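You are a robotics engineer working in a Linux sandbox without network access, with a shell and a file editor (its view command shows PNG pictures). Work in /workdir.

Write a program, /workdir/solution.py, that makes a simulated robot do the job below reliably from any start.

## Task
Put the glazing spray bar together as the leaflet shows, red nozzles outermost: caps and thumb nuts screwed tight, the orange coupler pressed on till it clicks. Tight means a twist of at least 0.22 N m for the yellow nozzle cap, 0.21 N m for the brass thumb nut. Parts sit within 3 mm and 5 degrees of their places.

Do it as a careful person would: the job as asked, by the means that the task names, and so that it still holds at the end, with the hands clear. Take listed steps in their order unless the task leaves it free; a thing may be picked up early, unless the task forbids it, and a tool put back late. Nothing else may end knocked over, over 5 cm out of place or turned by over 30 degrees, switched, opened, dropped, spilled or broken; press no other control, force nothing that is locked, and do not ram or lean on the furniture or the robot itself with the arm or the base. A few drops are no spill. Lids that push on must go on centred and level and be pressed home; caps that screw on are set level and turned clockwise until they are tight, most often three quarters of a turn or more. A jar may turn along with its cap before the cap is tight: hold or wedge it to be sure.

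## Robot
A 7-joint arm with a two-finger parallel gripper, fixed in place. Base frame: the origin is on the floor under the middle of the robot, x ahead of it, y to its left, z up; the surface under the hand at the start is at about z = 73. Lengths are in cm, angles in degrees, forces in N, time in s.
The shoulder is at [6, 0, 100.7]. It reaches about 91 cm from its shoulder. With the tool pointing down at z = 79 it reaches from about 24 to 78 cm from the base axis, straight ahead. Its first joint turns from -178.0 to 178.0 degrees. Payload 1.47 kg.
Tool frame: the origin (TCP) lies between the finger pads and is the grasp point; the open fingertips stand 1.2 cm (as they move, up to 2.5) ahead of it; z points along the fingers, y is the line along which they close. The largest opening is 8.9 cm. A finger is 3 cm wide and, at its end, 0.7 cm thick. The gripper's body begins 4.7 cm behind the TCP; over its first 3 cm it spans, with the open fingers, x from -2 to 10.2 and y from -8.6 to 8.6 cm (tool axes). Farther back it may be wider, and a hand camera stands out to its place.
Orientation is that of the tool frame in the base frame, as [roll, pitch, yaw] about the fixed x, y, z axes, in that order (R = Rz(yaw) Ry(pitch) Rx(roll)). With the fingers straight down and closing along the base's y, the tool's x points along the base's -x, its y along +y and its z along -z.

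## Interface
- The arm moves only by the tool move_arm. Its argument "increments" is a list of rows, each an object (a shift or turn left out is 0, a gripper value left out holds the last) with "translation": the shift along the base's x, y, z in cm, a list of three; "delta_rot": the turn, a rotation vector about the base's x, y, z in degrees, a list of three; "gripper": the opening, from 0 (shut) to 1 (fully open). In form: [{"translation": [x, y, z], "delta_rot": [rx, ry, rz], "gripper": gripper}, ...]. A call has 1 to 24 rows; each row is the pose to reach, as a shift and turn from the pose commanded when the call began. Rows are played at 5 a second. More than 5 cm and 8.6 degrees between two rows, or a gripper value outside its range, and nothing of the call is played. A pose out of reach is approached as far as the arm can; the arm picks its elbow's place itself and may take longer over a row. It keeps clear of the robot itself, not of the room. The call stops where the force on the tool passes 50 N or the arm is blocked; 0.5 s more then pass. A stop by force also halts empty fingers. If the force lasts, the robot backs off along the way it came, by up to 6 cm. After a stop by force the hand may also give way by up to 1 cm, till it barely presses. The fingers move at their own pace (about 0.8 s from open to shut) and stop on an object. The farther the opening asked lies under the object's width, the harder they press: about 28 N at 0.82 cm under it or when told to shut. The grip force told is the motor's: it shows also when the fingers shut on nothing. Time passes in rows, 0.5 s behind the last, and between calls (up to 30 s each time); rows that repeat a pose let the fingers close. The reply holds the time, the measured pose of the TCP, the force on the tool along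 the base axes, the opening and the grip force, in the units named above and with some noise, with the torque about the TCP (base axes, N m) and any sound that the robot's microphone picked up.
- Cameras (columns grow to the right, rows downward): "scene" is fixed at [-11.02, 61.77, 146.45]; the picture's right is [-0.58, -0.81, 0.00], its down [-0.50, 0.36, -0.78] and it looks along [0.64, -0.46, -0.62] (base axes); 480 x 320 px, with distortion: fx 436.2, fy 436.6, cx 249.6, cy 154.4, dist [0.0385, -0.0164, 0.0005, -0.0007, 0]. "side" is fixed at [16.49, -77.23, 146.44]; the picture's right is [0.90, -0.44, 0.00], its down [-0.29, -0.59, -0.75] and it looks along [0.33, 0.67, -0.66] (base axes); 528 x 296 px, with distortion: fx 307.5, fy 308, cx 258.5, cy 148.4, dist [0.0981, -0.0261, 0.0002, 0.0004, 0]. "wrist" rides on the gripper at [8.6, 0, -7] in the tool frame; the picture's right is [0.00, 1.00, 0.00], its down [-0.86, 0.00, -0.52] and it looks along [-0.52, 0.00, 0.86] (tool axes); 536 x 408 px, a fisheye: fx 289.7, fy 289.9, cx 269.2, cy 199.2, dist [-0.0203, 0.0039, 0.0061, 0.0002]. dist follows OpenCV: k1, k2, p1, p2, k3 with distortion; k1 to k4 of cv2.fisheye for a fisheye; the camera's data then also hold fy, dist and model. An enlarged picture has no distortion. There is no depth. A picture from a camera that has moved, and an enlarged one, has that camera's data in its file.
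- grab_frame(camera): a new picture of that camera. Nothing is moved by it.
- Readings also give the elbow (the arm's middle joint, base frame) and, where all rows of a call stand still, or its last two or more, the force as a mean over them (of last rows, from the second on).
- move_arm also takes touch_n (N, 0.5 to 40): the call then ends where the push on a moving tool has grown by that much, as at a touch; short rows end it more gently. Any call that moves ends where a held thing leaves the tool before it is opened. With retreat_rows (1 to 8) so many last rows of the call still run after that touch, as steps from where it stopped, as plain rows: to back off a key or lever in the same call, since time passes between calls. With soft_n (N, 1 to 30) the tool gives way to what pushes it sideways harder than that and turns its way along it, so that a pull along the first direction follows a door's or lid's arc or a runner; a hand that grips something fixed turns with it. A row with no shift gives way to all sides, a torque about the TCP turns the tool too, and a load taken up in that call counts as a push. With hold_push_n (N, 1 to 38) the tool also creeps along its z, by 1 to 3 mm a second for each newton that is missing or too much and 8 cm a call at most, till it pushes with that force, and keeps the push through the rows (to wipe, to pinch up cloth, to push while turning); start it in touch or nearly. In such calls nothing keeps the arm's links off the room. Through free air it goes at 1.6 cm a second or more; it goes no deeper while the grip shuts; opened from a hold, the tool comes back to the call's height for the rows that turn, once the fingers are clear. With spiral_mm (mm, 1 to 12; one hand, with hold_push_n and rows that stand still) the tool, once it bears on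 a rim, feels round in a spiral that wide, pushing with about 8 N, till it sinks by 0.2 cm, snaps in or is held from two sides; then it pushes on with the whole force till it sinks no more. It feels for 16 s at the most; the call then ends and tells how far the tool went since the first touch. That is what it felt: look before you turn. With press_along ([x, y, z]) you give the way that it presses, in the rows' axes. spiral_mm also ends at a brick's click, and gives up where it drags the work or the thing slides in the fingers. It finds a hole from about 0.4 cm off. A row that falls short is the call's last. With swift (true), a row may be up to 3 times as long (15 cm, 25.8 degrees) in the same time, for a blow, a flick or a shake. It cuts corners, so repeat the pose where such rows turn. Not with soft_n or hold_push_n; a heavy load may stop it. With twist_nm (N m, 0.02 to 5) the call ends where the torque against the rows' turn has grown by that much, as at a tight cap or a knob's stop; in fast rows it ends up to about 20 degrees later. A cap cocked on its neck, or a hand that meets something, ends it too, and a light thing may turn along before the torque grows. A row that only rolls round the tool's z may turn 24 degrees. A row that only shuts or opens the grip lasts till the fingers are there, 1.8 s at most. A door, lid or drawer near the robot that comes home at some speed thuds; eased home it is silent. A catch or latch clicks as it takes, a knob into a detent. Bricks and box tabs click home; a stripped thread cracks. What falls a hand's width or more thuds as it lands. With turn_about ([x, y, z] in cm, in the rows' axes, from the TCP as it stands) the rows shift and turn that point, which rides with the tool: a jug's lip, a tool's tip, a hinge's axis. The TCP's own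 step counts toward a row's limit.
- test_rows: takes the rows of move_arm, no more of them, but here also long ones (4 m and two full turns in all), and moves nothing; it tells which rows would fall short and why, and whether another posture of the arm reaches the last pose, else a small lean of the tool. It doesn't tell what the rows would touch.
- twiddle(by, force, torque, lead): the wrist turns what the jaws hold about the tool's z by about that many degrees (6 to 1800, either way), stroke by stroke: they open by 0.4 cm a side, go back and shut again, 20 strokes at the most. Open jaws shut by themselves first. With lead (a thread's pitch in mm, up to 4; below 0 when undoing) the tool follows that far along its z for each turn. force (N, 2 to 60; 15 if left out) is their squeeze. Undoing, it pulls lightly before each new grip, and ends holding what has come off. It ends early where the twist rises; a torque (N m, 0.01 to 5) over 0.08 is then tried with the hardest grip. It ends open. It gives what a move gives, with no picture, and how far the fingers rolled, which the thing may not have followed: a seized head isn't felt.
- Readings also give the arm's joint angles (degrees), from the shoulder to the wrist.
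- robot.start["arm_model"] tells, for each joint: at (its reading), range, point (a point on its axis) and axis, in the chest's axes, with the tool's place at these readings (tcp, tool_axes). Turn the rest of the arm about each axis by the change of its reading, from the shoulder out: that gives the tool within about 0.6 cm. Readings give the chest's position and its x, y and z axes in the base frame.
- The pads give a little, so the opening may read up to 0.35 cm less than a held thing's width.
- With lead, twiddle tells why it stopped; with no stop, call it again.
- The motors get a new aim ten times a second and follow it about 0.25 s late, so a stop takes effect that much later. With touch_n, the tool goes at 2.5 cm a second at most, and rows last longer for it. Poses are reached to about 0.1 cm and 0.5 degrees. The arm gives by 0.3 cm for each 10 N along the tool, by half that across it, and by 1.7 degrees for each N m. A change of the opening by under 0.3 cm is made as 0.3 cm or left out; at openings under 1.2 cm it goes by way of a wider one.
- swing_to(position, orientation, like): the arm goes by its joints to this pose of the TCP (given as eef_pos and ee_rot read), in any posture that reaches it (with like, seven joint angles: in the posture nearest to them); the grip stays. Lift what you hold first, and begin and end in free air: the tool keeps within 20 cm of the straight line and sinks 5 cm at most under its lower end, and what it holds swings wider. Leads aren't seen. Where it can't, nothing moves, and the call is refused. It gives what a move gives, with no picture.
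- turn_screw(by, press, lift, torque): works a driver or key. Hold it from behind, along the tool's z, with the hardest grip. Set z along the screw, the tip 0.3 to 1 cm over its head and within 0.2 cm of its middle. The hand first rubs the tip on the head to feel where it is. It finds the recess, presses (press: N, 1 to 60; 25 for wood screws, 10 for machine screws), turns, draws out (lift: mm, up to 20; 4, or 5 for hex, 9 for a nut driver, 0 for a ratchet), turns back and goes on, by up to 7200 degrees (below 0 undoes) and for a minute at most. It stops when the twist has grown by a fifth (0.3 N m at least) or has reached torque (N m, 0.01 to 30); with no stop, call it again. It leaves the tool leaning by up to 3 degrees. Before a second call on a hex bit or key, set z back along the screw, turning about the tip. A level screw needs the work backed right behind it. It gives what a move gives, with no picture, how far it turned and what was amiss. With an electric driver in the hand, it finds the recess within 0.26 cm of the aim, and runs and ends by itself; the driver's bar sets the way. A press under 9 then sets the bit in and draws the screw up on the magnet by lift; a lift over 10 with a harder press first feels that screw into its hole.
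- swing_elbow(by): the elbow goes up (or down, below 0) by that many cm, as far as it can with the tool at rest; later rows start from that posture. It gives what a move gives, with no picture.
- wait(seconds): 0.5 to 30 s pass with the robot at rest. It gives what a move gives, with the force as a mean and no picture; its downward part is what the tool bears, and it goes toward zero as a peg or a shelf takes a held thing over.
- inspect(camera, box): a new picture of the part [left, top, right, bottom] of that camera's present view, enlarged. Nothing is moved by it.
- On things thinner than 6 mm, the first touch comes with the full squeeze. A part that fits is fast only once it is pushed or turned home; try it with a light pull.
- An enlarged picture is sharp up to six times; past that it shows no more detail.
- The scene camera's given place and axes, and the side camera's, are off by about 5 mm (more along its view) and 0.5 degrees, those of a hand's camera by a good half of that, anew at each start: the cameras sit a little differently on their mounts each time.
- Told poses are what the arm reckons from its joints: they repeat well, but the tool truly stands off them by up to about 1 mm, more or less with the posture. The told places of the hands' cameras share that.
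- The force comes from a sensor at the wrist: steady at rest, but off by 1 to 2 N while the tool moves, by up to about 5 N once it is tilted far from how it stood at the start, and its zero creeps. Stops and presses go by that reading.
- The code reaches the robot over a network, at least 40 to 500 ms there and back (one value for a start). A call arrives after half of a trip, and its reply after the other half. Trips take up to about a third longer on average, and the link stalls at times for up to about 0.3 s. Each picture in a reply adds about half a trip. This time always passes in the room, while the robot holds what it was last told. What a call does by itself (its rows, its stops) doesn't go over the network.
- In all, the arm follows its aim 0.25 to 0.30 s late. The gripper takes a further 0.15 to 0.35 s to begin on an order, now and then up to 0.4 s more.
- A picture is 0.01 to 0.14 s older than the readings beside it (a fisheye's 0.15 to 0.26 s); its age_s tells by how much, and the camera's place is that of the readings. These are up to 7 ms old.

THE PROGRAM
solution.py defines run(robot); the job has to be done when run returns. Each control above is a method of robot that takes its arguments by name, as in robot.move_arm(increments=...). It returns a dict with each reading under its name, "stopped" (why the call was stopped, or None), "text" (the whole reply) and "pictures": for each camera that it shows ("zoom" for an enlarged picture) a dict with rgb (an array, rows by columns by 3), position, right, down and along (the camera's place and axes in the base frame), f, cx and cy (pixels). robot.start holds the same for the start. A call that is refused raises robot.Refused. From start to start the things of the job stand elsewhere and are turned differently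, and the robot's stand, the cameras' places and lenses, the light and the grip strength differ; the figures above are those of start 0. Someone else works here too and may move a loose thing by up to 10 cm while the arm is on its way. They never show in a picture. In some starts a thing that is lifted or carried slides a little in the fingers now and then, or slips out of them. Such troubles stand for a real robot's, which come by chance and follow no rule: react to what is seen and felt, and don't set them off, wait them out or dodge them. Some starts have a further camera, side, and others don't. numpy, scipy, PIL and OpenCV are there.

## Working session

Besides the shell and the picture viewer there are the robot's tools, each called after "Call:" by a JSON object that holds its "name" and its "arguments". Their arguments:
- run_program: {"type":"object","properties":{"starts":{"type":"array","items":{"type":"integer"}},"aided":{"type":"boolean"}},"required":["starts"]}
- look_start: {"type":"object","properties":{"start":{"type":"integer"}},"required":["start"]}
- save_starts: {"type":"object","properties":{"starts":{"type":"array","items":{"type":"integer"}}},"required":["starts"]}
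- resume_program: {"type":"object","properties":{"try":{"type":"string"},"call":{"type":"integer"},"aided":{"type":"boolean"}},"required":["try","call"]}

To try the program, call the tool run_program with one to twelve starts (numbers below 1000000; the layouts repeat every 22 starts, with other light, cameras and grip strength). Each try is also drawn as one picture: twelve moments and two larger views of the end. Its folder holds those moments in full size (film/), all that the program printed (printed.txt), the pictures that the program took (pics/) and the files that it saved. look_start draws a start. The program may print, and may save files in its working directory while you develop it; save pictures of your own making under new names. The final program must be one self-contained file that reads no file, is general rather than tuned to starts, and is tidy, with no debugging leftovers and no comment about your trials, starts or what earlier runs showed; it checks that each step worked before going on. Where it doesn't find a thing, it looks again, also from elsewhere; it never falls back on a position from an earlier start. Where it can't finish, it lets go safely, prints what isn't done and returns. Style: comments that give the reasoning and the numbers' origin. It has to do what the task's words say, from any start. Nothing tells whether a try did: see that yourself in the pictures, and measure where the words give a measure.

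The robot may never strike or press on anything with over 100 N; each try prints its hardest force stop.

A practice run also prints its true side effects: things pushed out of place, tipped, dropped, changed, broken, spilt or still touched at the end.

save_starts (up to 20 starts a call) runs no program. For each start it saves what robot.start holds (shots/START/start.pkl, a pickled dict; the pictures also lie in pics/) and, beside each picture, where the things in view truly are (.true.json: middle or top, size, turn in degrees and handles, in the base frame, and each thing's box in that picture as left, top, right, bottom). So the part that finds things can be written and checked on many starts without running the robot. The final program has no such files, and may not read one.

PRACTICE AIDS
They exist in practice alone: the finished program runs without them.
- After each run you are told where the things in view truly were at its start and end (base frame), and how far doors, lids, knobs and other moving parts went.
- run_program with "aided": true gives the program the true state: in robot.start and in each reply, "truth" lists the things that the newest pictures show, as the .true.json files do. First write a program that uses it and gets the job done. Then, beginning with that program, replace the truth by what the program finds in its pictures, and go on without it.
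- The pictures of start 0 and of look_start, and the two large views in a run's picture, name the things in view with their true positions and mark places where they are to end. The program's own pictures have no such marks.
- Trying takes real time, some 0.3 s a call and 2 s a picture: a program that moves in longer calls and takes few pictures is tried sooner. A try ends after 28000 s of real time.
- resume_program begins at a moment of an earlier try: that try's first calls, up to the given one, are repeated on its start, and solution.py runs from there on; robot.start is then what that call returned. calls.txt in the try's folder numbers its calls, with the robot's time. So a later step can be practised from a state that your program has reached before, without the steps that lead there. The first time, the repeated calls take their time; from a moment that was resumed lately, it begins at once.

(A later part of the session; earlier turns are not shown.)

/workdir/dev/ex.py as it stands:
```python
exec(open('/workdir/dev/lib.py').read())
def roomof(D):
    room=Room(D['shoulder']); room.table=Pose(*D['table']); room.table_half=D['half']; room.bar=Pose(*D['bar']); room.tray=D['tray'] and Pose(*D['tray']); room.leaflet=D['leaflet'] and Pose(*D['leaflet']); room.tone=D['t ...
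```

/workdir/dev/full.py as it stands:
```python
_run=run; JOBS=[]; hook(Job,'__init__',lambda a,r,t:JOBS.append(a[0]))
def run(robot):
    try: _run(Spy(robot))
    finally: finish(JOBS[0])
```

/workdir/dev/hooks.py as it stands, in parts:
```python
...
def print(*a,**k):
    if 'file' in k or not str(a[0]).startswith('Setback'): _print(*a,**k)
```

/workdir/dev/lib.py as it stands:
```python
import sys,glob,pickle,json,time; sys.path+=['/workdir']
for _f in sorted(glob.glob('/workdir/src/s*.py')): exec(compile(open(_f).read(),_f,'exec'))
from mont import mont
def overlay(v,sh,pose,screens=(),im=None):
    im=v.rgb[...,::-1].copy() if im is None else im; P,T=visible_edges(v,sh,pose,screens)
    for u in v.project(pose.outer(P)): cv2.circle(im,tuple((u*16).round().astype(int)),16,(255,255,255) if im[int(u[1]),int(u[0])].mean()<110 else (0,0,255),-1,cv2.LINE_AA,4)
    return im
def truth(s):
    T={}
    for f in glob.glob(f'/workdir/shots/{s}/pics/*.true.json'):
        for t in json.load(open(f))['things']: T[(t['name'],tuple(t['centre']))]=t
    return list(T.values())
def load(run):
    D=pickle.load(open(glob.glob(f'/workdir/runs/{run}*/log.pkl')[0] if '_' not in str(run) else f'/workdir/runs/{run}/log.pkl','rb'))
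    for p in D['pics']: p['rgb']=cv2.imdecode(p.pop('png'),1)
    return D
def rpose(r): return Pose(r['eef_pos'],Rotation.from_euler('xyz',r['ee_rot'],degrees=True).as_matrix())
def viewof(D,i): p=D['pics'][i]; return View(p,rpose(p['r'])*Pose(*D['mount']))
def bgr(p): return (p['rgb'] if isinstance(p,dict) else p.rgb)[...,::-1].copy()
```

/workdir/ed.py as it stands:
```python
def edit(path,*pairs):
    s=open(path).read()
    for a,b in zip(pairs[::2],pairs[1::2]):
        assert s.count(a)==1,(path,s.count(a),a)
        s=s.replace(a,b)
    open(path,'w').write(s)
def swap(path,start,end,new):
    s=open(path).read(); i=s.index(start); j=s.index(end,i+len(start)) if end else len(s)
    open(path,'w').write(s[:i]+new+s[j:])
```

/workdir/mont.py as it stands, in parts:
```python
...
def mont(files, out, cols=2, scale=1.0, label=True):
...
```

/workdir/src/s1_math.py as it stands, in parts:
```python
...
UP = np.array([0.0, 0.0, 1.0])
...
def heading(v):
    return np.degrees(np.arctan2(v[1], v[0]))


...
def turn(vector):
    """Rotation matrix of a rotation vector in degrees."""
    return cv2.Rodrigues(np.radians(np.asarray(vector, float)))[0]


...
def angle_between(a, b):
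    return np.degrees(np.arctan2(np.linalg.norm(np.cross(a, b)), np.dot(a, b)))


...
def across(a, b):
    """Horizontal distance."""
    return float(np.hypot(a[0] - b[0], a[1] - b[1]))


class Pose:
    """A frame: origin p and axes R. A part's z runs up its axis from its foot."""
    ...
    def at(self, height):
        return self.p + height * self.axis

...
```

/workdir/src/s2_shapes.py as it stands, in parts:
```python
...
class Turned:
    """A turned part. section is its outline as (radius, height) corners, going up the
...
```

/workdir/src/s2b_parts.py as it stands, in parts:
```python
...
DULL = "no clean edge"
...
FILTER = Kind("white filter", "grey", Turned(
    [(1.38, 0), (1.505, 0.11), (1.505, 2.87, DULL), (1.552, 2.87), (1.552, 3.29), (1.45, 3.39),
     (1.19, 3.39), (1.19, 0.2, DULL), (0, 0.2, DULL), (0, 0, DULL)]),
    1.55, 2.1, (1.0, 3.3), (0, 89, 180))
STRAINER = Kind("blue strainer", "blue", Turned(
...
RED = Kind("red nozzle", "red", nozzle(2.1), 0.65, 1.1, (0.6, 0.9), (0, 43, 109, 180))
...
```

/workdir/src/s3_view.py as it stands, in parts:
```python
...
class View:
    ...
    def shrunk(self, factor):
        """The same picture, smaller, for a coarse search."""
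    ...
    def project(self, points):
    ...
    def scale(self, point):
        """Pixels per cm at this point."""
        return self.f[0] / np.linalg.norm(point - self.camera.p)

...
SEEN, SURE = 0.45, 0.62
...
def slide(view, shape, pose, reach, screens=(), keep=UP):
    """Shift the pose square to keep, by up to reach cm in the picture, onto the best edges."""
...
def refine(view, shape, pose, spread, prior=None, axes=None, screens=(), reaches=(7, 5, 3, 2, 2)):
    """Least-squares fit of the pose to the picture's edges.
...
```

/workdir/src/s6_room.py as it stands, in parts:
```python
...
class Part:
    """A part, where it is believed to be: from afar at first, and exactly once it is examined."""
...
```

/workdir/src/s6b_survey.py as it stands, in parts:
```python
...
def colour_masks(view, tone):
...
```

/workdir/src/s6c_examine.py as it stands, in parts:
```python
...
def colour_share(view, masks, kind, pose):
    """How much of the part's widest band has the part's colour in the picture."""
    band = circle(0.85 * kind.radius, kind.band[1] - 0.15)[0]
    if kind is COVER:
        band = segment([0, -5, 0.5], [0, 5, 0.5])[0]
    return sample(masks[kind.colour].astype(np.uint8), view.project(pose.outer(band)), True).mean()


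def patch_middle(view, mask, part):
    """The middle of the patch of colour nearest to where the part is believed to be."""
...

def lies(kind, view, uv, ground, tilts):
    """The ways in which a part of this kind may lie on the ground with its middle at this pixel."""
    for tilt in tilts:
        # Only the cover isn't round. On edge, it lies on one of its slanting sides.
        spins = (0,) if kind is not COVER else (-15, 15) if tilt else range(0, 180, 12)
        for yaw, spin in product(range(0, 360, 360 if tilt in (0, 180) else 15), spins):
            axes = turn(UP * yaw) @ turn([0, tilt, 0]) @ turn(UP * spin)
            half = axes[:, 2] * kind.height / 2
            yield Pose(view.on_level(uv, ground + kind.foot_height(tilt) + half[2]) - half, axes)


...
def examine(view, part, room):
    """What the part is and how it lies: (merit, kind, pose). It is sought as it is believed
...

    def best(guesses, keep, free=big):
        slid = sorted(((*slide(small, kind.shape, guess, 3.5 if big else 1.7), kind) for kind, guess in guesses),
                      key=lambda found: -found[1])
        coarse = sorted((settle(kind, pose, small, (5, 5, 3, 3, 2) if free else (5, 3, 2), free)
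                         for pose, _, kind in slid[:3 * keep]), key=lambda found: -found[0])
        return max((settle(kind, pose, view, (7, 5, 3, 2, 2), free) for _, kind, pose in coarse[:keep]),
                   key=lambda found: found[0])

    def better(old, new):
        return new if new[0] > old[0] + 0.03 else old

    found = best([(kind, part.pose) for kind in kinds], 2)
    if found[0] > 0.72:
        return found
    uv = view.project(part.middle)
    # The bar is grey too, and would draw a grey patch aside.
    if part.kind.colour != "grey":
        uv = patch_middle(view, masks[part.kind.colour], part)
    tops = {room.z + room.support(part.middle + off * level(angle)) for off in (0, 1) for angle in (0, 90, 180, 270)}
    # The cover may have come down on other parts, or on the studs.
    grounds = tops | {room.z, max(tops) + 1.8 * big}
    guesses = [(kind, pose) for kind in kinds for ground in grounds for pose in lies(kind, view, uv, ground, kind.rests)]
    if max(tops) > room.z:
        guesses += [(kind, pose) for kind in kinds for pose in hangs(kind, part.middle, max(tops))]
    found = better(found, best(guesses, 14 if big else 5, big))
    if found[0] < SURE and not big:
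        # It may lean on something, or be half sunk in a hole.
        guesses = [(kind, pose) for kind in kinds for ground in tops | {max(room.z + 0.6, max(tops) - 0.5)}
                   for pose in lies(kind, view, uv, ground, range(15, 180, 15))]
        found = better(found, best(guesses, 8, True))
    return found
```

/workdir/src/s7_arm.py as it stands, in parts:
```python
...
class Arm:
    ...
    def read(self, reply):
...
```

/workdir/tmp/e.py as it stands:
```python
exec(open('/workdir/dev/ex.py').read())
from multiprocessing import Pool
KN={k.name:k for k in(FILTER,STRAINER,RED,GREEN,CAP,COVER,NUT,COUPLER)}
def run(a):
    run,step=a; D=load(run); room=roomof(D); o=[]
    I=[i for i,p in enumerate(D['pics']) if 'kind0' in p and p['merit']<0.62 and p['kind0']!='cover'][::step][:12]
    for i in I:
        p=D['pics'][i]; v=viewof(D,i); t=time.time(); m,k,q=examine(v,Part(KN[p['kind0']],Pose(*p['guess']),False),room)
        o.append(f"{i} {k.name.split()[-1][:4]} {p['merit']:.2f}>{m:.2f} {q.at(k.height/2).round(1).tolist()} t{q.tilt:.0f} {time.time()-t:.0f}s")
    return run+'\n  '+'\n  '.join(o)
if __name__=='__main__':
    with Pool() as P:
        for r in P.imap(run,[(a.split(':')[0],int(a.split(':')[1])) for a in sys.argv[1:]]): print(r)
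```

```bash
cd /workdir && cat > tmp/a.py <<'EOF'
exec(open('/workdir/dev/ex.py').read())
D=load('023_start22'); room=roomof(D); ims=[]
for i in (96,97,98):
    v=viewof(D,i); R=[]
    for tilt in (45,60,75):
        for yaw in range(0,360,20):
            A=turn(UP*yaw)@turn([0,tilt,0]); g=Pose(np.array([63.7,26.2,75.9])-A[:,2]*1.05,A)
            g,s=slide(v.shrunk(20/v.scale(g.p)),RED.shape,g,0.5)
            R.append(refine(v,RED.shape,g,[2,2,.6,12,12,12],reaches=(14,11,9,7,5,3,2,2))+(s,))
    q,m,s=max(R,key=lambda r:r[1]); print(i,m,s,q.at(1.05),q.tilt,heading(q.axis),v.scale(q.p),max(r[2] for r in R)); ims.append(overlay(v,RED.shape,q)[110:430,110:430])
mont(ims,'tmp/m.png',3,1.1)
EOF
python3 tmp/a.py
```

```text
96 0.7652141113502596 0.50207263 [63.7246896  26.00735848 75.94929684] 65.47662219553878 136.6251409212376 71.08898251467517 0.50207263
97 0.856419960083459 0.71015143 [63.71248297 26.08168719 75.92629598] 65.52655743677954 136.7729355815437 65.95667356527626 0.71015143
98 0.7560361426070991 0.4358122 [63.69731101 26.04372784 75.95956948] 64.35825236788813 136.6942578008119 67.57304164203526 0.4980223
```

View /workdir/tmp/m.png

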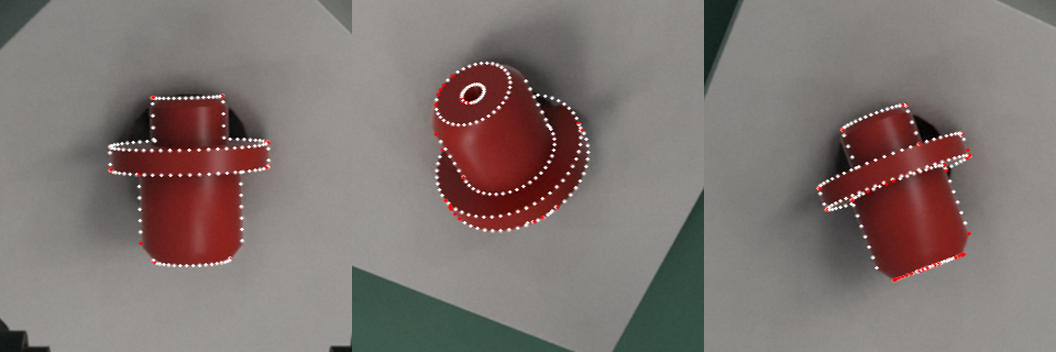

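```bash
cd /workdir && cat > tmp/a.py <<'EOF'
exec(open('/workdir/dev/ex.py').read())
D=load('023_start22'); room=roomof(D)
for i in (96,97,98):
    v=viewof(D,i); masks=colour_masks(v,room.tone); part=Part(RED,Pose(*D['pics'][i]['guess']),False)
    A=turn(UP*136.7)@turn([0,65,0]); T=Pose(np.array([63.71,26.05,75.94])-A[:,2]*1.05,A)
    uv=patch_middle(v,masks['red'],part); small=v.shrunk(20/v.scale(part.middle))
    print(i,'share',colour_share(v,masks,RED,T),uv.round(),v.project(T.at(1.05)).round(),'coarse',refine(small,RED.shape,T,[2,2,.6,12,12,12],reaches=(9,7,5,5,3,3,2))[1],refine(small,RED.shape,T,[2,2,.6,12,12,12],reaches=(4,3,2))[1])
    G=[slide(small,RED.shape,g,1.7) for gr in (75.41,74.91) for g in lies(RED,v,uv,gr,range(15,180,15))]; G.sort(key=lambda g:-g[1])
    print([(k,round(float(m),2),round(angle_between(g.axis,T.axis))) for k,(g,m) in enumerate(G) if angle_between(g.axis,T.axis)<16 and across(g.p,T.p)<0.6][:5],[(round(float(m),2),round(angle_between(g.axis,T.axis))) for g,m in G[:6]])
EOF
python3 tmp/a.py
```

```text
96 share 1.0 [284. 276.] [281. 274.] coarse 0.8224572625768674 0.8131713270728324
[(258, 0.38, 10), (291, 0.36, 5), (344, 0.34, 16), (374, 0.33, 5), (401, 0.32, 16)] [(0.58, 92), (0.55, 101), (0.55, 97), (0.54, 102), (0.54, 100), (0.54, 102)]
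97 share 1.0 [248. 246.] [246. 246.] coarse 0.8242160311090153 0.8265688456739436
[(55, 0.69, 5), (80, 0.64, 13), (86, 0.64, 5), (103, 0.62, 13), (107, 0.62, 16)] [(0.85, 125), (0.85, 130), (0.84, 130), (0.84, 128), (0.84, 128), (0.83, 130)]
98 share 1.0 [289. 285.] [288. 284.] coarse 0.9083609181085022 0.8882389302648452
[(296, 0.39, 5), (297, 0.39, 5), (409, 0.33, 13), (423, 0.32, 13), (426, 0.32, 16)] [(0.65, 100), (0.62, 100), (0.62, 100), (0.61, 100), (0.61, 111), (0.59, 104)]
```

```bash
cd /workdir && python3 - <<'EOF'
from ed import *
edit('src/s6c_examine.py',
'def lies(kind, view, uv, ground, tilts):','def lies(kind, view, uv, ground, tilts, step=15):',
'360 if tilt in (0, 180) else 15), spins)','360 if tilt in (0, 180) else step), spins)',
'def best(guesses, keep, free=big):','def best(guesses, tried, kept, free=big):',
'in slid[:3 * keep])','in slid[:tried])','in coarse[:keep])','in coarse[:kept])',
'''    def better(old, new):
        return new if new[0] > old[0] + 0.03 else old

''','',
'for kind in kinds], 2)','for kind in kinds], 2, 2)')
swap('src/s6c_examine.py','    found = better(found, best(guesses, 14',None,'''    usual = best(guesses, 42, 14) if big else best(guesses, 15, 5)
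    found = usual if usual[0] > found[0] + 0.03 else found
    if big or not 0.25 < found[0] < SURE:
        return found
    # It may lean on something, or be half sunk in a hole. Among so many guesses a wrong one
    # can do fairly well, so only a sure fit counts.
    guesses = [(kind, pose) for kind in kinds
               for pose in lies(kind, view, uv, max(max(tops), room.z + 0.5), range(10, 180, 20), 30)]
    other = best(guesses, len(guesses), 12, True)
    return other if other[0] > SURE else found
''')
EOF
python3 tmp/e.py 023_start22:4 022_start0:7 022_start10:1 | cut -c1-70 | paste - - 
```

```text
023_start22	  96 nozz 0.37>0.78 [63.7, 26.0, 75.9] t65 5s
  110 nozz 0.45>0.84 [63.7, 26.0, 75.9] t66 4s	  124 nozz 0.37>0.37 [63.8, 25.9, 76.0] t176 4s
  148 nozz 0.42>0.69 [63.5, 26.0, 75.5] t65 4s	  162 nozz 0.45>0.84 [63.7, 26.1, 75.9] t66 5s
  176 nozz 0.36>0.75 [63.7, 26.0, 75.9] t64 5s	  200 nozz 0.40>0.81 [63.7, 26.0, 75.9] t65 6s
  214 nozz 0.42>0.84 [63.7, 26.1, 75.9] t65 5s	  228 nozz 0.38>0.76 [63.7, 26.0, 75.9] t65 9s
  252 nozz 0.40>0.40 [63.9, 26.2, 76.3] t47 5s	022_start0
  34 filt 0.27>0.34 [54.1, -8.8, 74.5] t3 5s	  64 filt 0.33>0.31 [57.3, -15.5, 80.1] t88 5s
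  71 filt 0.34>0.30 [58.9, -11.2, 79.3] t90 5s	  94 filt 0.29>0.34 [54.1, -8.8, 74.5] t3 6s
  127 filt 0.33>0.32 [54.0, -8.7, 74.4] t2 5s	  144 filt 0.19>0.15 [55.7, -17.3, 74.6] t89 0s
  154 filt 0.02>0.02 [76.5, -62.0, 74.7] t1 1s	  187 filt 0.23>0.23 [80.0, -65.2, 74.6] t1 0s
  217 filt 0.27>0.36 [61.4, -14.3, 74.6] t86 6s	  224 filt 0.31>0.30 [55.4, -11.5, 74.5] t89 5s
  247 filt 0.27>0.29 [53.9, -8.8, 74.4] t177 6s	022_start10
  34 filt 0.40>0.38 [41.2, -29.5, 74.3] t91 5s	  35 filt 0.29>0.45 [41.3, -29.6, 74.5] t90 5s
  36 filt 0.29>0.47 [41.3, -29.6, 74.5] t90 5s	  50 filt 0.08>0.04 [40.3, -1.4, 74.7] t2 1s
  51 filt 0.10>0.08 [40.2, -1.8, 74.5] t92 0s	  52 filt 0.07>0.04 [39.5, -0.5, 74.7] t2 1s
  63 filt 0.36>0.37 [33.1, -45.4, 80.7] t0 6s	  64 filt 0.36>0.30 [32.0, -44.1, 80.4] t92 5s
  65 filt 0.49>0.45 [34.2, -44.7, 74.7] t85 5s	  66 filt 0.29>0.29 [25.7, -38.8, 74.4] t93 5s
  67 filt 0.21>0.18 [32.0, -45.7, 74.6] t2 1s	  68 filt 0.22>0.20 [28.9, -44.4, 74.5] t89 0s
```

```bash
cd /workdir; cat > tmp/a.py <<'EOF'
exec(open('/workdir/dev/ex.py').read())
ims=[];raw=[]
for run,I in (('022_start10',(34,35)),('022_start5',(55,58))):
    D=load(run); room=roomof(D)
    for i in I:
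        p=D['pics'][i]; v=viewof(D,i); m,k,q=examine(v,Part(FILTER,Pose(*p['guess']),False),room); c=v.project(q.at(1.7)).astype(int).clip(180,356); s=np.s_[c[1]-180:c[1]+180,c[0]-180:c[0]+180]
        ims.append(overlay(v,FILTER.shape,q)[s]); raw.append(bgr(v)[s])
mont(raw+ims,'tmp/m.png',4,0.8)
EOF
python3 tmp/a.py
```

```text
(no output)
```

View /workdir/tmp/m.png

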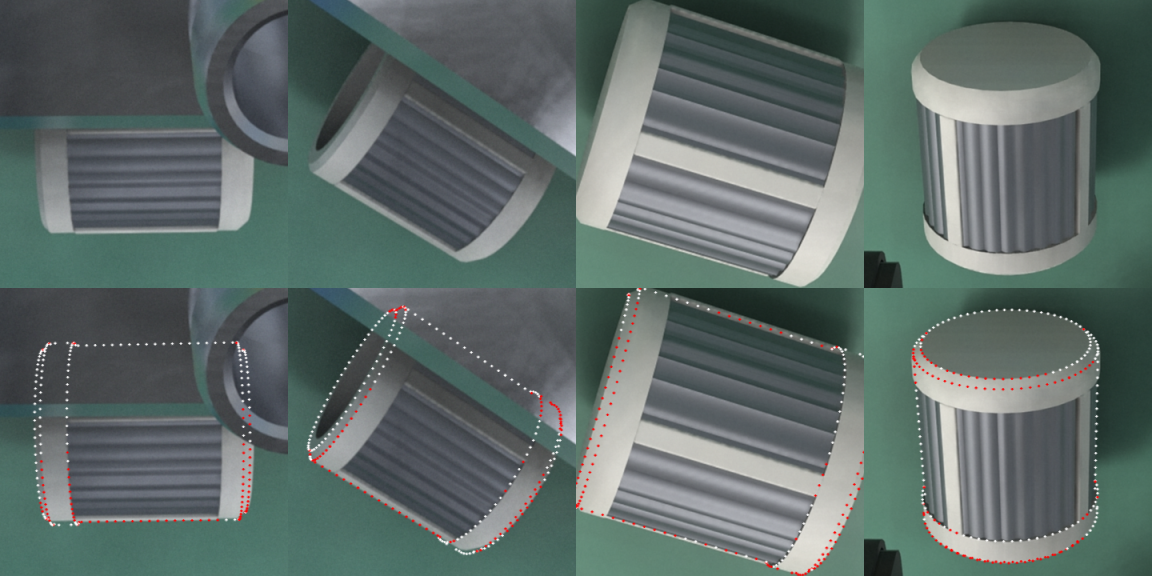

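```bash
cd /workdir && cat > tmp/a.py <<'EOF'
exec(open('/workdir/dev/ex.py').read())
from multiprocessing import Pool
def F(rb,c,hb,rw,ht,rt,H,ct,bore): return Turned([(rb-c,0),(rb,c),(rb,hb),(rw,hb,DULL),(rw,ht,DULL),(rt,ht),(rt,H-ct),(rt-ct,H),(bore,H),(bore,0.2,DULL),(0,0.2,DULL),(0,0,DULL)])
V=[]
for run in ['022_start%d'%s for s in (1,5,6,8,10)]+['023_start%d'%s for s in (22,24,25,26,28)]:
    D=load(run); room=roomof(D); n=0
    for i,p in enumerate(D['pics']):
        if p.get('shape')=='white filter' and 'kind0' in p and p['merit']>0.56 and n<5:
            n+=1; P=Pose(*p['pose']); V.append((viewof(D,i),P,room.z))
    del D
def score(x,flip=False):
    s=F(*x); o=[]
    for v,P,z in V:
        c=[P]+([Pose(P.at(3.37),P.R@turn([0,180,0]))] if flip and P.tilt>10 else [])
        o.append(max((refine(v,s,g,[2,2,.15,4,4,8 if P.tilt>5 else 0],reaches=(7,4,2,2)) for g in c),key=lambda r:r[1]))
    return o
def sc(x): return np.mean([m for _,m in score(x)])
if __name__=='__main__':
    x=np.array([1.54,.12,.52,1.48,2.86,1.552,3.38,.1,1.19])
    V[:]=[(v,q,z) for (v,P,z),(q,m) in zip(V,score(x,True))]; best=sc(x); print(len(V),best)
    for step in (0.03,0.015):
        for k in range(9):
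            with Pool() as P: r=P.map(sc,[x+step*d*np.eye(9)[k] for d in (-1,1)])
            if max(r)>best: best=max(r); x=x+step*(-1,1)[int(np.argmax(r))]*np.eye(9)[k]
        print(x.round(3),round(best,3))
    o=score(x)
    for l in (0,1): print(l,np.mean([(m,q.p[2]-z) for (q,m),(v,P,z) in zip(o,V) if (P.tilt>10)==l],0).round(3))
EOF
time python3 tmp/a.py
```

```text
29 0.6587510235850221
[1.51  0.12  0.52  1.51  2.89  1.552 3.38  0.1   1.19 ] 0.693
[1.525 0.12  0.535 1.51  2.875 1.552 3.38  0.1   1.19 ] 0.699
0 [ 0.77  -0.082]
1 [0.633 2.415]
real	0m45.648s
user	0m44.837s
sys	0m1.639s
```

```bash
cd /workdir && python3 - <<'EOF'
from ed import *
edit('src/s2b_parts.py','''    [(1.38, 0), (1.505, 0.11), (1.505, 2.87, DULL), (1.552, 2.87), (1.552, 3.29), (1.45, 3.39),
     (1.19, 3.39), (1.19, 0.2, DULL), (0, 0.2, DULL), (0, 0, DULL)]),
''','''    [(1.405, 0), (1.525, 0.12), (1.525, 0.53), (1.51, 2.87, DULL), (1.552, 2.87), (1.552, 3.28),
     (1.45, 3.38), (1.19, 3.38), (1.19, 0.2, DULL), (0, 0.2, DULL), (0, 0, DULL)]),
''')
EOF
python3 build.py dev/spy.py dev/hooks.py dev/drop2.py dev/full.py && python3 -c "import solution"
```

```text
2216 lines
```

Call:
{"name": "run_program", "arguments": {"starts": [44,45,49,50,52]}}

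```text
start 44: the program ran to its end; ended at 2156 s after 1613 calls; force stops 0; side effects: none; picture: runs/024_start44/film.png
truly, at the start (base frame, cm): steel spray bar middle [57.9, -0.5, 76.8], turned -91.0 degrees; blue strainer middle [70.3, 36.4, 74.3], turned 7.0 degrees; red nozzle middle [71.6, 17.5, 74.0], turned -19.0 degrees; blue strainer middle [57.4, 19.9, 74.3], turned -125.0 degrees; green nozzle middle [38.3, 16.5, 74.2], turned 154.0 degrees; blue strainer middle [55.3, 52.4, 74.3], turned 43.0 degrees; green nozzle middle [46.9, -1.6, 74.2], turned 128.0 degrees; blue strainer middle [69.4, 9.6, 74.3], turned -125.0 degrees; red nozzle middle [64.9, 48.3, 74.0], turned -91.0 degrees; white filter middle [45.3, -10.6, 74.7], turned 99.0 degrees; filter cover middle [47.8, -24.8, 74.7], turned -84.0 degrees; yellow nozzle cap middle [45.8, 38.4, 74.4], turned -18.0 degrees; yellow nozzle cap middle [46.2, 7.3, 74.4], turned 161.0 degrees; yellow nozzle cap middle [47.1, 27.2, 74.4], turned 74.0 degrees; yellow nozzle cap middle [82.4, 18.1, 74.4], turned 37.0 degrees; brass thumb nut middle [58.8, -48.5, 73.9], turned -142.0 degrees
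truly, at the end (base frame, cm): steel spray bar middle [57.9, -0.5, 76.8], turned -91.0 degrees; blue strainer middle [70.3, 36.4, 74.3], turned 7.0 degrees; red nozzle middle [71.6, 17.5, 74.0], turned -19.0 degrees; blue strainer middle [57.4, 19.9, 74.3], turned -125.0 degrees; green nozzle middle [38.3, 16.5, 74.2], turned 154.0 degrees; blue strainer middle [55.3, 52.4, 74.3], turned 43.0 degrees; green nozzle middle [46.9, -1.6, 74.2], turned 128.0 degrees; blue strainer middle [69.4, 9.6, 74.3], turned -125.0 degrees; red nozzle middle [64.9, 48.3, 74.0], turned -91.0 degrees; white filter middle [45.3, -10.6, 74.7], turned 99.0 degrees; filter cover middle [47.8, -24.8, 74.7], turned -84.0 degrees; yellow nozzle cap middle [45.8, 38.4, 74.4], turned -18.0 degrees; yellow nozzle cap middle [46.2, 7.3, 74.4], turned 161.0 degrees; yellow nozzle cap middle [47.1, 27.2, 74.4], turned 74.0 degrees; yellow nozzle cap middle [82.4, 18.1, 74.4], turned 37.0 degrees; brass thumb nut middle [58.8, -48.5, 73.9], turned -142.0 degrees
GAVE UP white filter
GAVE UP cover
Not done: cover.

start 45: the program ran to its end; ended at 4058 s after 1938 calls; force stops 0; side effects: none; picture: runs/024_start45/film.png
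truly, at the start (base frame, cm): steel spray bar middle [42.3, -1.7, 76.8], turned 94.0 degrees; blue strainer middle [59.1, 51.2, 74.3], turned 105.0 degrees; red nozzle middle [65.0, 21.6, 74.0], turned -139.0 degrees; blue strainer middle [51.0, 50.6, 74.3], turned 149.0 degrees; green nozzle middle [31.4, 39.7, 74.2], turned 60.0 degrees; blue strainer middle [34.4, 49.1, 74.3], turned 19.0 degrees; green nozzle middle [51.4, 27.1, 74.2], turned 152.0 degrees; blue strainer middle [36.2, 26.9, 74.3], turned 165.0 degrees; red nozzle middle [63.9, 25.4, 74.0], turned 101.0 degrees; white filter middle [68.8, -36.8, 74.7], turned 128.0 degrees; filter cover middle [50.6, -29.6, 74.7], turned 5.0 degrees; yellow nozzle cap middle [52.4, 58.1, 74.4], turned 10.0 degrees; yellow nozzle cap middle [41.8, 35.5, 74.4], turned 139.0 degrees; yellow nozzle cap middle [37.0, 19.5, 74.4], turned -93.0 degrees; yellow nozzle cap middle [57.1, 7.7, 74.4], turned 83.0 degrees; brass thumb nut middle [38.1, -25.8, 73.9], turned 109.0 degrees
truly, at the end (base frame, cm): steel spray bar middle [42.3, -1.7, 76.8], turned 94.0 degrees; blue strainer middle [59.1, 51.2, 74.3], turned 105.0 degrees; red nozzle middle [65.0, 21.6, 74.0], turned -139.0 degrees; blue strainer middle [51.0, 50.6, 74.3], turned 149.0 degrees; green nozzle middle [31.4, 39.7, 74.2], turned 60.0 degrees; blue strainer middle [34.4, 49.1, 74.3], turned 19.0 degrees; green nozzle middle [51.4, 27.1, 74.2], turned 152.0 degrees; blue strainer middle [36.2, 26.9, 74.3], turned 165.0 degrees; red nozzle middle [63.9, 25.4, 74.0], turned 101.0 degrees; white filter middle [89.1, -42.0, 74.6], turned 148.0 degrees; filter cover middle [64.3, -4.8, 74.7], turned 56.0 degrees; yellow nozzle cap middle [52.4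, 58.1, 74.4], turned 10.0 degrees; yellow nozzle cap middle [41.8, 35.5, 74.4], turned 139.0 degrees; yellow nozzle cap middle [37.0, 19.5, 74.4], turned -93.0 degrees; yellow nozzle cap middle [57.1, 7.7, 74.4], turned 83.0 degrees; brass thumb nut middle [38.1, -25.8, 73.9], turned 109.0 degrees
GAVE UP white filter
GAVE UP cover
Not done: cover.

start 49: the program ran to its end; ended at 1318 s after 792 calls; force stops 0; side effects: none; picture: runs/024_start49/film.png
truly, at the start (base frame, cm): steel spray bar middle [49.0, -4.3, 76.8], turned -90.0 degrees; blue strainer middle [36.6, 8.1, 74.3], turned -62.0 degrees; red nozzle middle [36.6, -0.7, 74.0], turned -118.0 degrees; blue strainer middle [30.4, 31.9, 74.3], turned 160.0 degrees; green nozzle middle [55.9, 15.4, 74.2], turned -127.0 degrees; blue strainer middle [64.7, 27.8, 74.3], turned 89.0 degrees; green nozzle middle [34.7, 17.4, 74.2], turned -117.0 degrees; blue strainer middle [58.6, 32.7, 74.3], turned 144.0 degrees; red nozzle middle [37.4, 43.7, 74.0], turned 129.0 degrees; white filter middle [28.7, -29.5, 74.7], turned 137.0 degrees; filter cover middle [51.0, -45.4, 74.7], turned 143.0 degrees; yellow nozzle cap middle [27.6, 23.7, 74.4], turned -101.0 degrees; yellow nozzle cap middle [35.2, 34.7, 74.4], turned 83.0 degrees; yellow nozzle cap middle [37.2, 24.3, 74.4], turned 92.0 degrees; yellow nozzle cap middle [30.6, -0.3, 74.4], turned 55.0 degrees; brass thumb nut middle [45.6, -33.3, 73.9], turned -11.0 degrees
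truly, at the end (base frame, cm): steel spray bar middle [49.0, -4.3, 76.8], turned -90.0 degrees; blue strainer middle [36.6, 8.1, 74.3], turned -62.0 degrees; red nozzle middle [36.6, -0.7, 74.0], turned -118.0 degrees; blue strainer middle [30.4, 31.9, 74.3], turned 160.0 degrees; green nozzle middle [55.9, 15.4, 74.2], turned -127.0 degrees; blue strainer middle [64.7, 27.8, 74.3], turned 89.0 degrees; green nozzle middle [34.7, 17.4, 74.2], turned -117.0 degrees; blue strainer middle [58.6, 32.7, 74.3], turned 144.0 degrees; red nozzle middle [37.4, 43.7, 74.0], turned 129.0 degrees; white filter middle [49.0, -18.6, 78.9], turned 69.0 degrees; filter cover middle [49.0, -13.7, 80.1], turned -99.0 degrees; yellow nozzle cap middle [27.6, 23.7, 74.4], turned -101.0 degrees; yellow nozzle cap middle [35.2, 34.7, 74.4], turned 83.0 degrees; yellow nozzle cap middle [37.2, 24.3, 74.4], turned 92.0 degrees; yellow nozzle cap middle [30.6, -0.3, 74.4], turned 55.0 degrees; brass thumb nut middle [45.6, -33.3, 73.9], turned -11.0 degrees
GAVE UP cover
Not done: cover.

start 50: the program ran to its end; ended at 2250 s after 1279 calls; force stops 0; side effects: none; picture: runs/024_start50/film.png
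truly, at the start (base frame, cm): steel spray bar middle [54.6, -2.1, 76.8], turned -92.0 degrees; blue strainer middle [53.0, 48.1, 74.3], turned 179.0 degrees; red nozzle middle [31.5, 38.5, 74.0], turned -123.0 degrees; blue strainer middle [42.2, 28.3, 74.3], turned 173.0 degrees; green nozzle middle [36.6, 35.3, 74.2], turned 12.0 degrees; blue strainer middle [66.0, 42.3, 74.3], turned -72.0 degrees; green nozzle middle [62.4, 20.5, 74.2], turned 55.0 degrees; blue strainer middle [69.8, 35.7, 74.3], turned -13.0 degrees; red nozzle middle [59.3, 38.1, 75.8], turned -171.0 degrees; white filter middle [57.4, -39.2, 74.7], turned -65.0 degrees; filter cover middle [73.3, -26.4, 74.7], turned -152.0 degrees; yellow nozzle cap middle [46.5, 38.8, 74.4], turned 113.0 degrees; yellow nozzle cap middle [47.6, 48.4, 74.4], turned -57.0 degrees; yellow nozzle cap middle [34.1, -2.3, 74.4], turned -53.0 degrees; yellow nozzle cap middle [35.6, 6.6, 74.4], turned 115.0 degrees; brass thumb nut middle [38.1, -11.0, 73.9], turned 91.0 degrees
truly, at the end (base frame, cm): steel spray bar middle [53.2, -3.9, 76.8], turned -100.0 degrees; blue strainer middle [53.0, 48.1, 74.3], turned 179.0 degrees; red nozzle middle [31.5, 38.5, 74.0], turned -123.0 degrees; blue strainer middle [42.2, 28.3, 74.3], turned 173.0 degrees; green nozzle middle [36.6, 35.3, 74.2], turned 12.0 degrees; blue strainer middle [66.0, 42.3, 74.3], turned -72.0 degrees; green nozzle middle [62.4, 20.5, 74.2], turned 55.0 degrees; blue strainer middle [69.8, 35.7, 74.3], turned -13.0 degrees; red nozzle middle [59.3, 38.1, 75.8], turned -171.0 degrees; white filter middle [50.8, -17.9, 78.9], turned 145.0 degrees; filter cover middle [59.1, -13.5, 77.1], turned -78.0 degrees; yellow nozzle cap middle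 [46.5, 38.8, 74.4], turned 113.0 degrees; yellow nozzle cap middle [47.6, 48.4, 74.4], turned -57.0 degrees; yellow nozzle cap middle [34.1, -2.3, 74.4], turned -53.0 degrees; yellow nozzle cap middle [35.6, 6.6, 74.4], turned 115.0 degrees; brass thumb nut middle [38.1, -11.0, 73.9], turned 91.0 degrees
GAVE UP cover
Not done: cover.

start 52: the program ran to its end; ended at 2159 s after 1332 calls; force stops 1, the hardest at 57 N; side effects: none; picture: runs/024_start52/film.png
truly, at the start (base frame, cm): steel spray bar middle [50.4, 5.4, 76.8], turned -6.0 degrees; blue strainer middle [55.5, 17.8, 74.3], turned -60.0 degrees; red nozzle middle [59.2, 56.3, 74.0], turned 84.0 degrees; blue strainer middle [73.6, 36.4, 74.3], turned 101.0 degrees; green nozzle middle [36.6, 22.9, 74.2], turned -141.0 degrees; blue strainer middle [35.4, 34.0, 74.3], turned -128.0 degrees; green nozzle middle [39.4, 57.3, 74.2], turned 34.0 degrees; blue strainer middle [43.4, 35.7, 74.3], turned -7.0 degrees; red nozzle middle [33.5, 58.7, 74.0], turned -35.0 degrees; white filter middle [55.0, -22.5, 74.7], turned -73.0 degrees; filter cover middle [52.8, -11.2, 74.7], turned -69.0 degrees; yellow nozzle cap middle [43.5, 50.3, 74.4], turned 42.0 degrees; yellow nozzle cap middle [67.9, 33.3, 74.4], turned 32.0 degrees; yellow nozzle cap middle [60.3, 27.4, 74.4], turned -162.0 degrees; yellow nozzle cap middle [64.7, 18.5, 74.4], turned 127.0 degrees; brass thumb nut middle [58.8, -35.3, 73.9], turned -130.0 degrees
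truly, at the end (base frame, cm): steel spray bar middle [50.4, 5.4, 76.8], turned -6.0 degrees; blue strainer middle [55.2, 18.9, 74.3], turned -42.0 degrees; red nozzle middle [59.2, 56.3, 74.0], turned 84.0 degrees; blue strainer middle [73.6, 36.4, 74.3], turned 101.0 degrees; green nozzle middle [36.6, 22.9, 74.2], turned -141.0 degrees; blue strainer middle [35.4, 34.0, 74.3], turned -128.0 degrees; green nozzle middle [39.4, 57.3, 74.2], turned 34.0 degrees; blue strainer middle [43.4, 35.7, 74.3], turned -7.0 degrees; red nozzle middle [33.5, 58.7, 74.0], turned -35.0 degrees; white filter middle [64.6, 3.9, 78.9], turned 175.0 degrees; filter cover middle [59.6, 4.8, 81.3], turned -50.0 degrees; yellow nozzle cap middle [43.5, 50.3, 74.4], turned 42.0 degrees; yellow nozzle cap middle [67.9, 33.3, 74.4], turned 32.0 degrees; yellow nozzle cap middle [60.3, 27.4, 74.4], turned -162.0 degrees; yellow nozzle cap middle [64.7, 18.5, 74.4], turned 127.0 degrees; brass thumb nut middle [58.8, -35.3, 73.9], turned -130.0 degrees
GAVE UP cover
Not done: cover.
```

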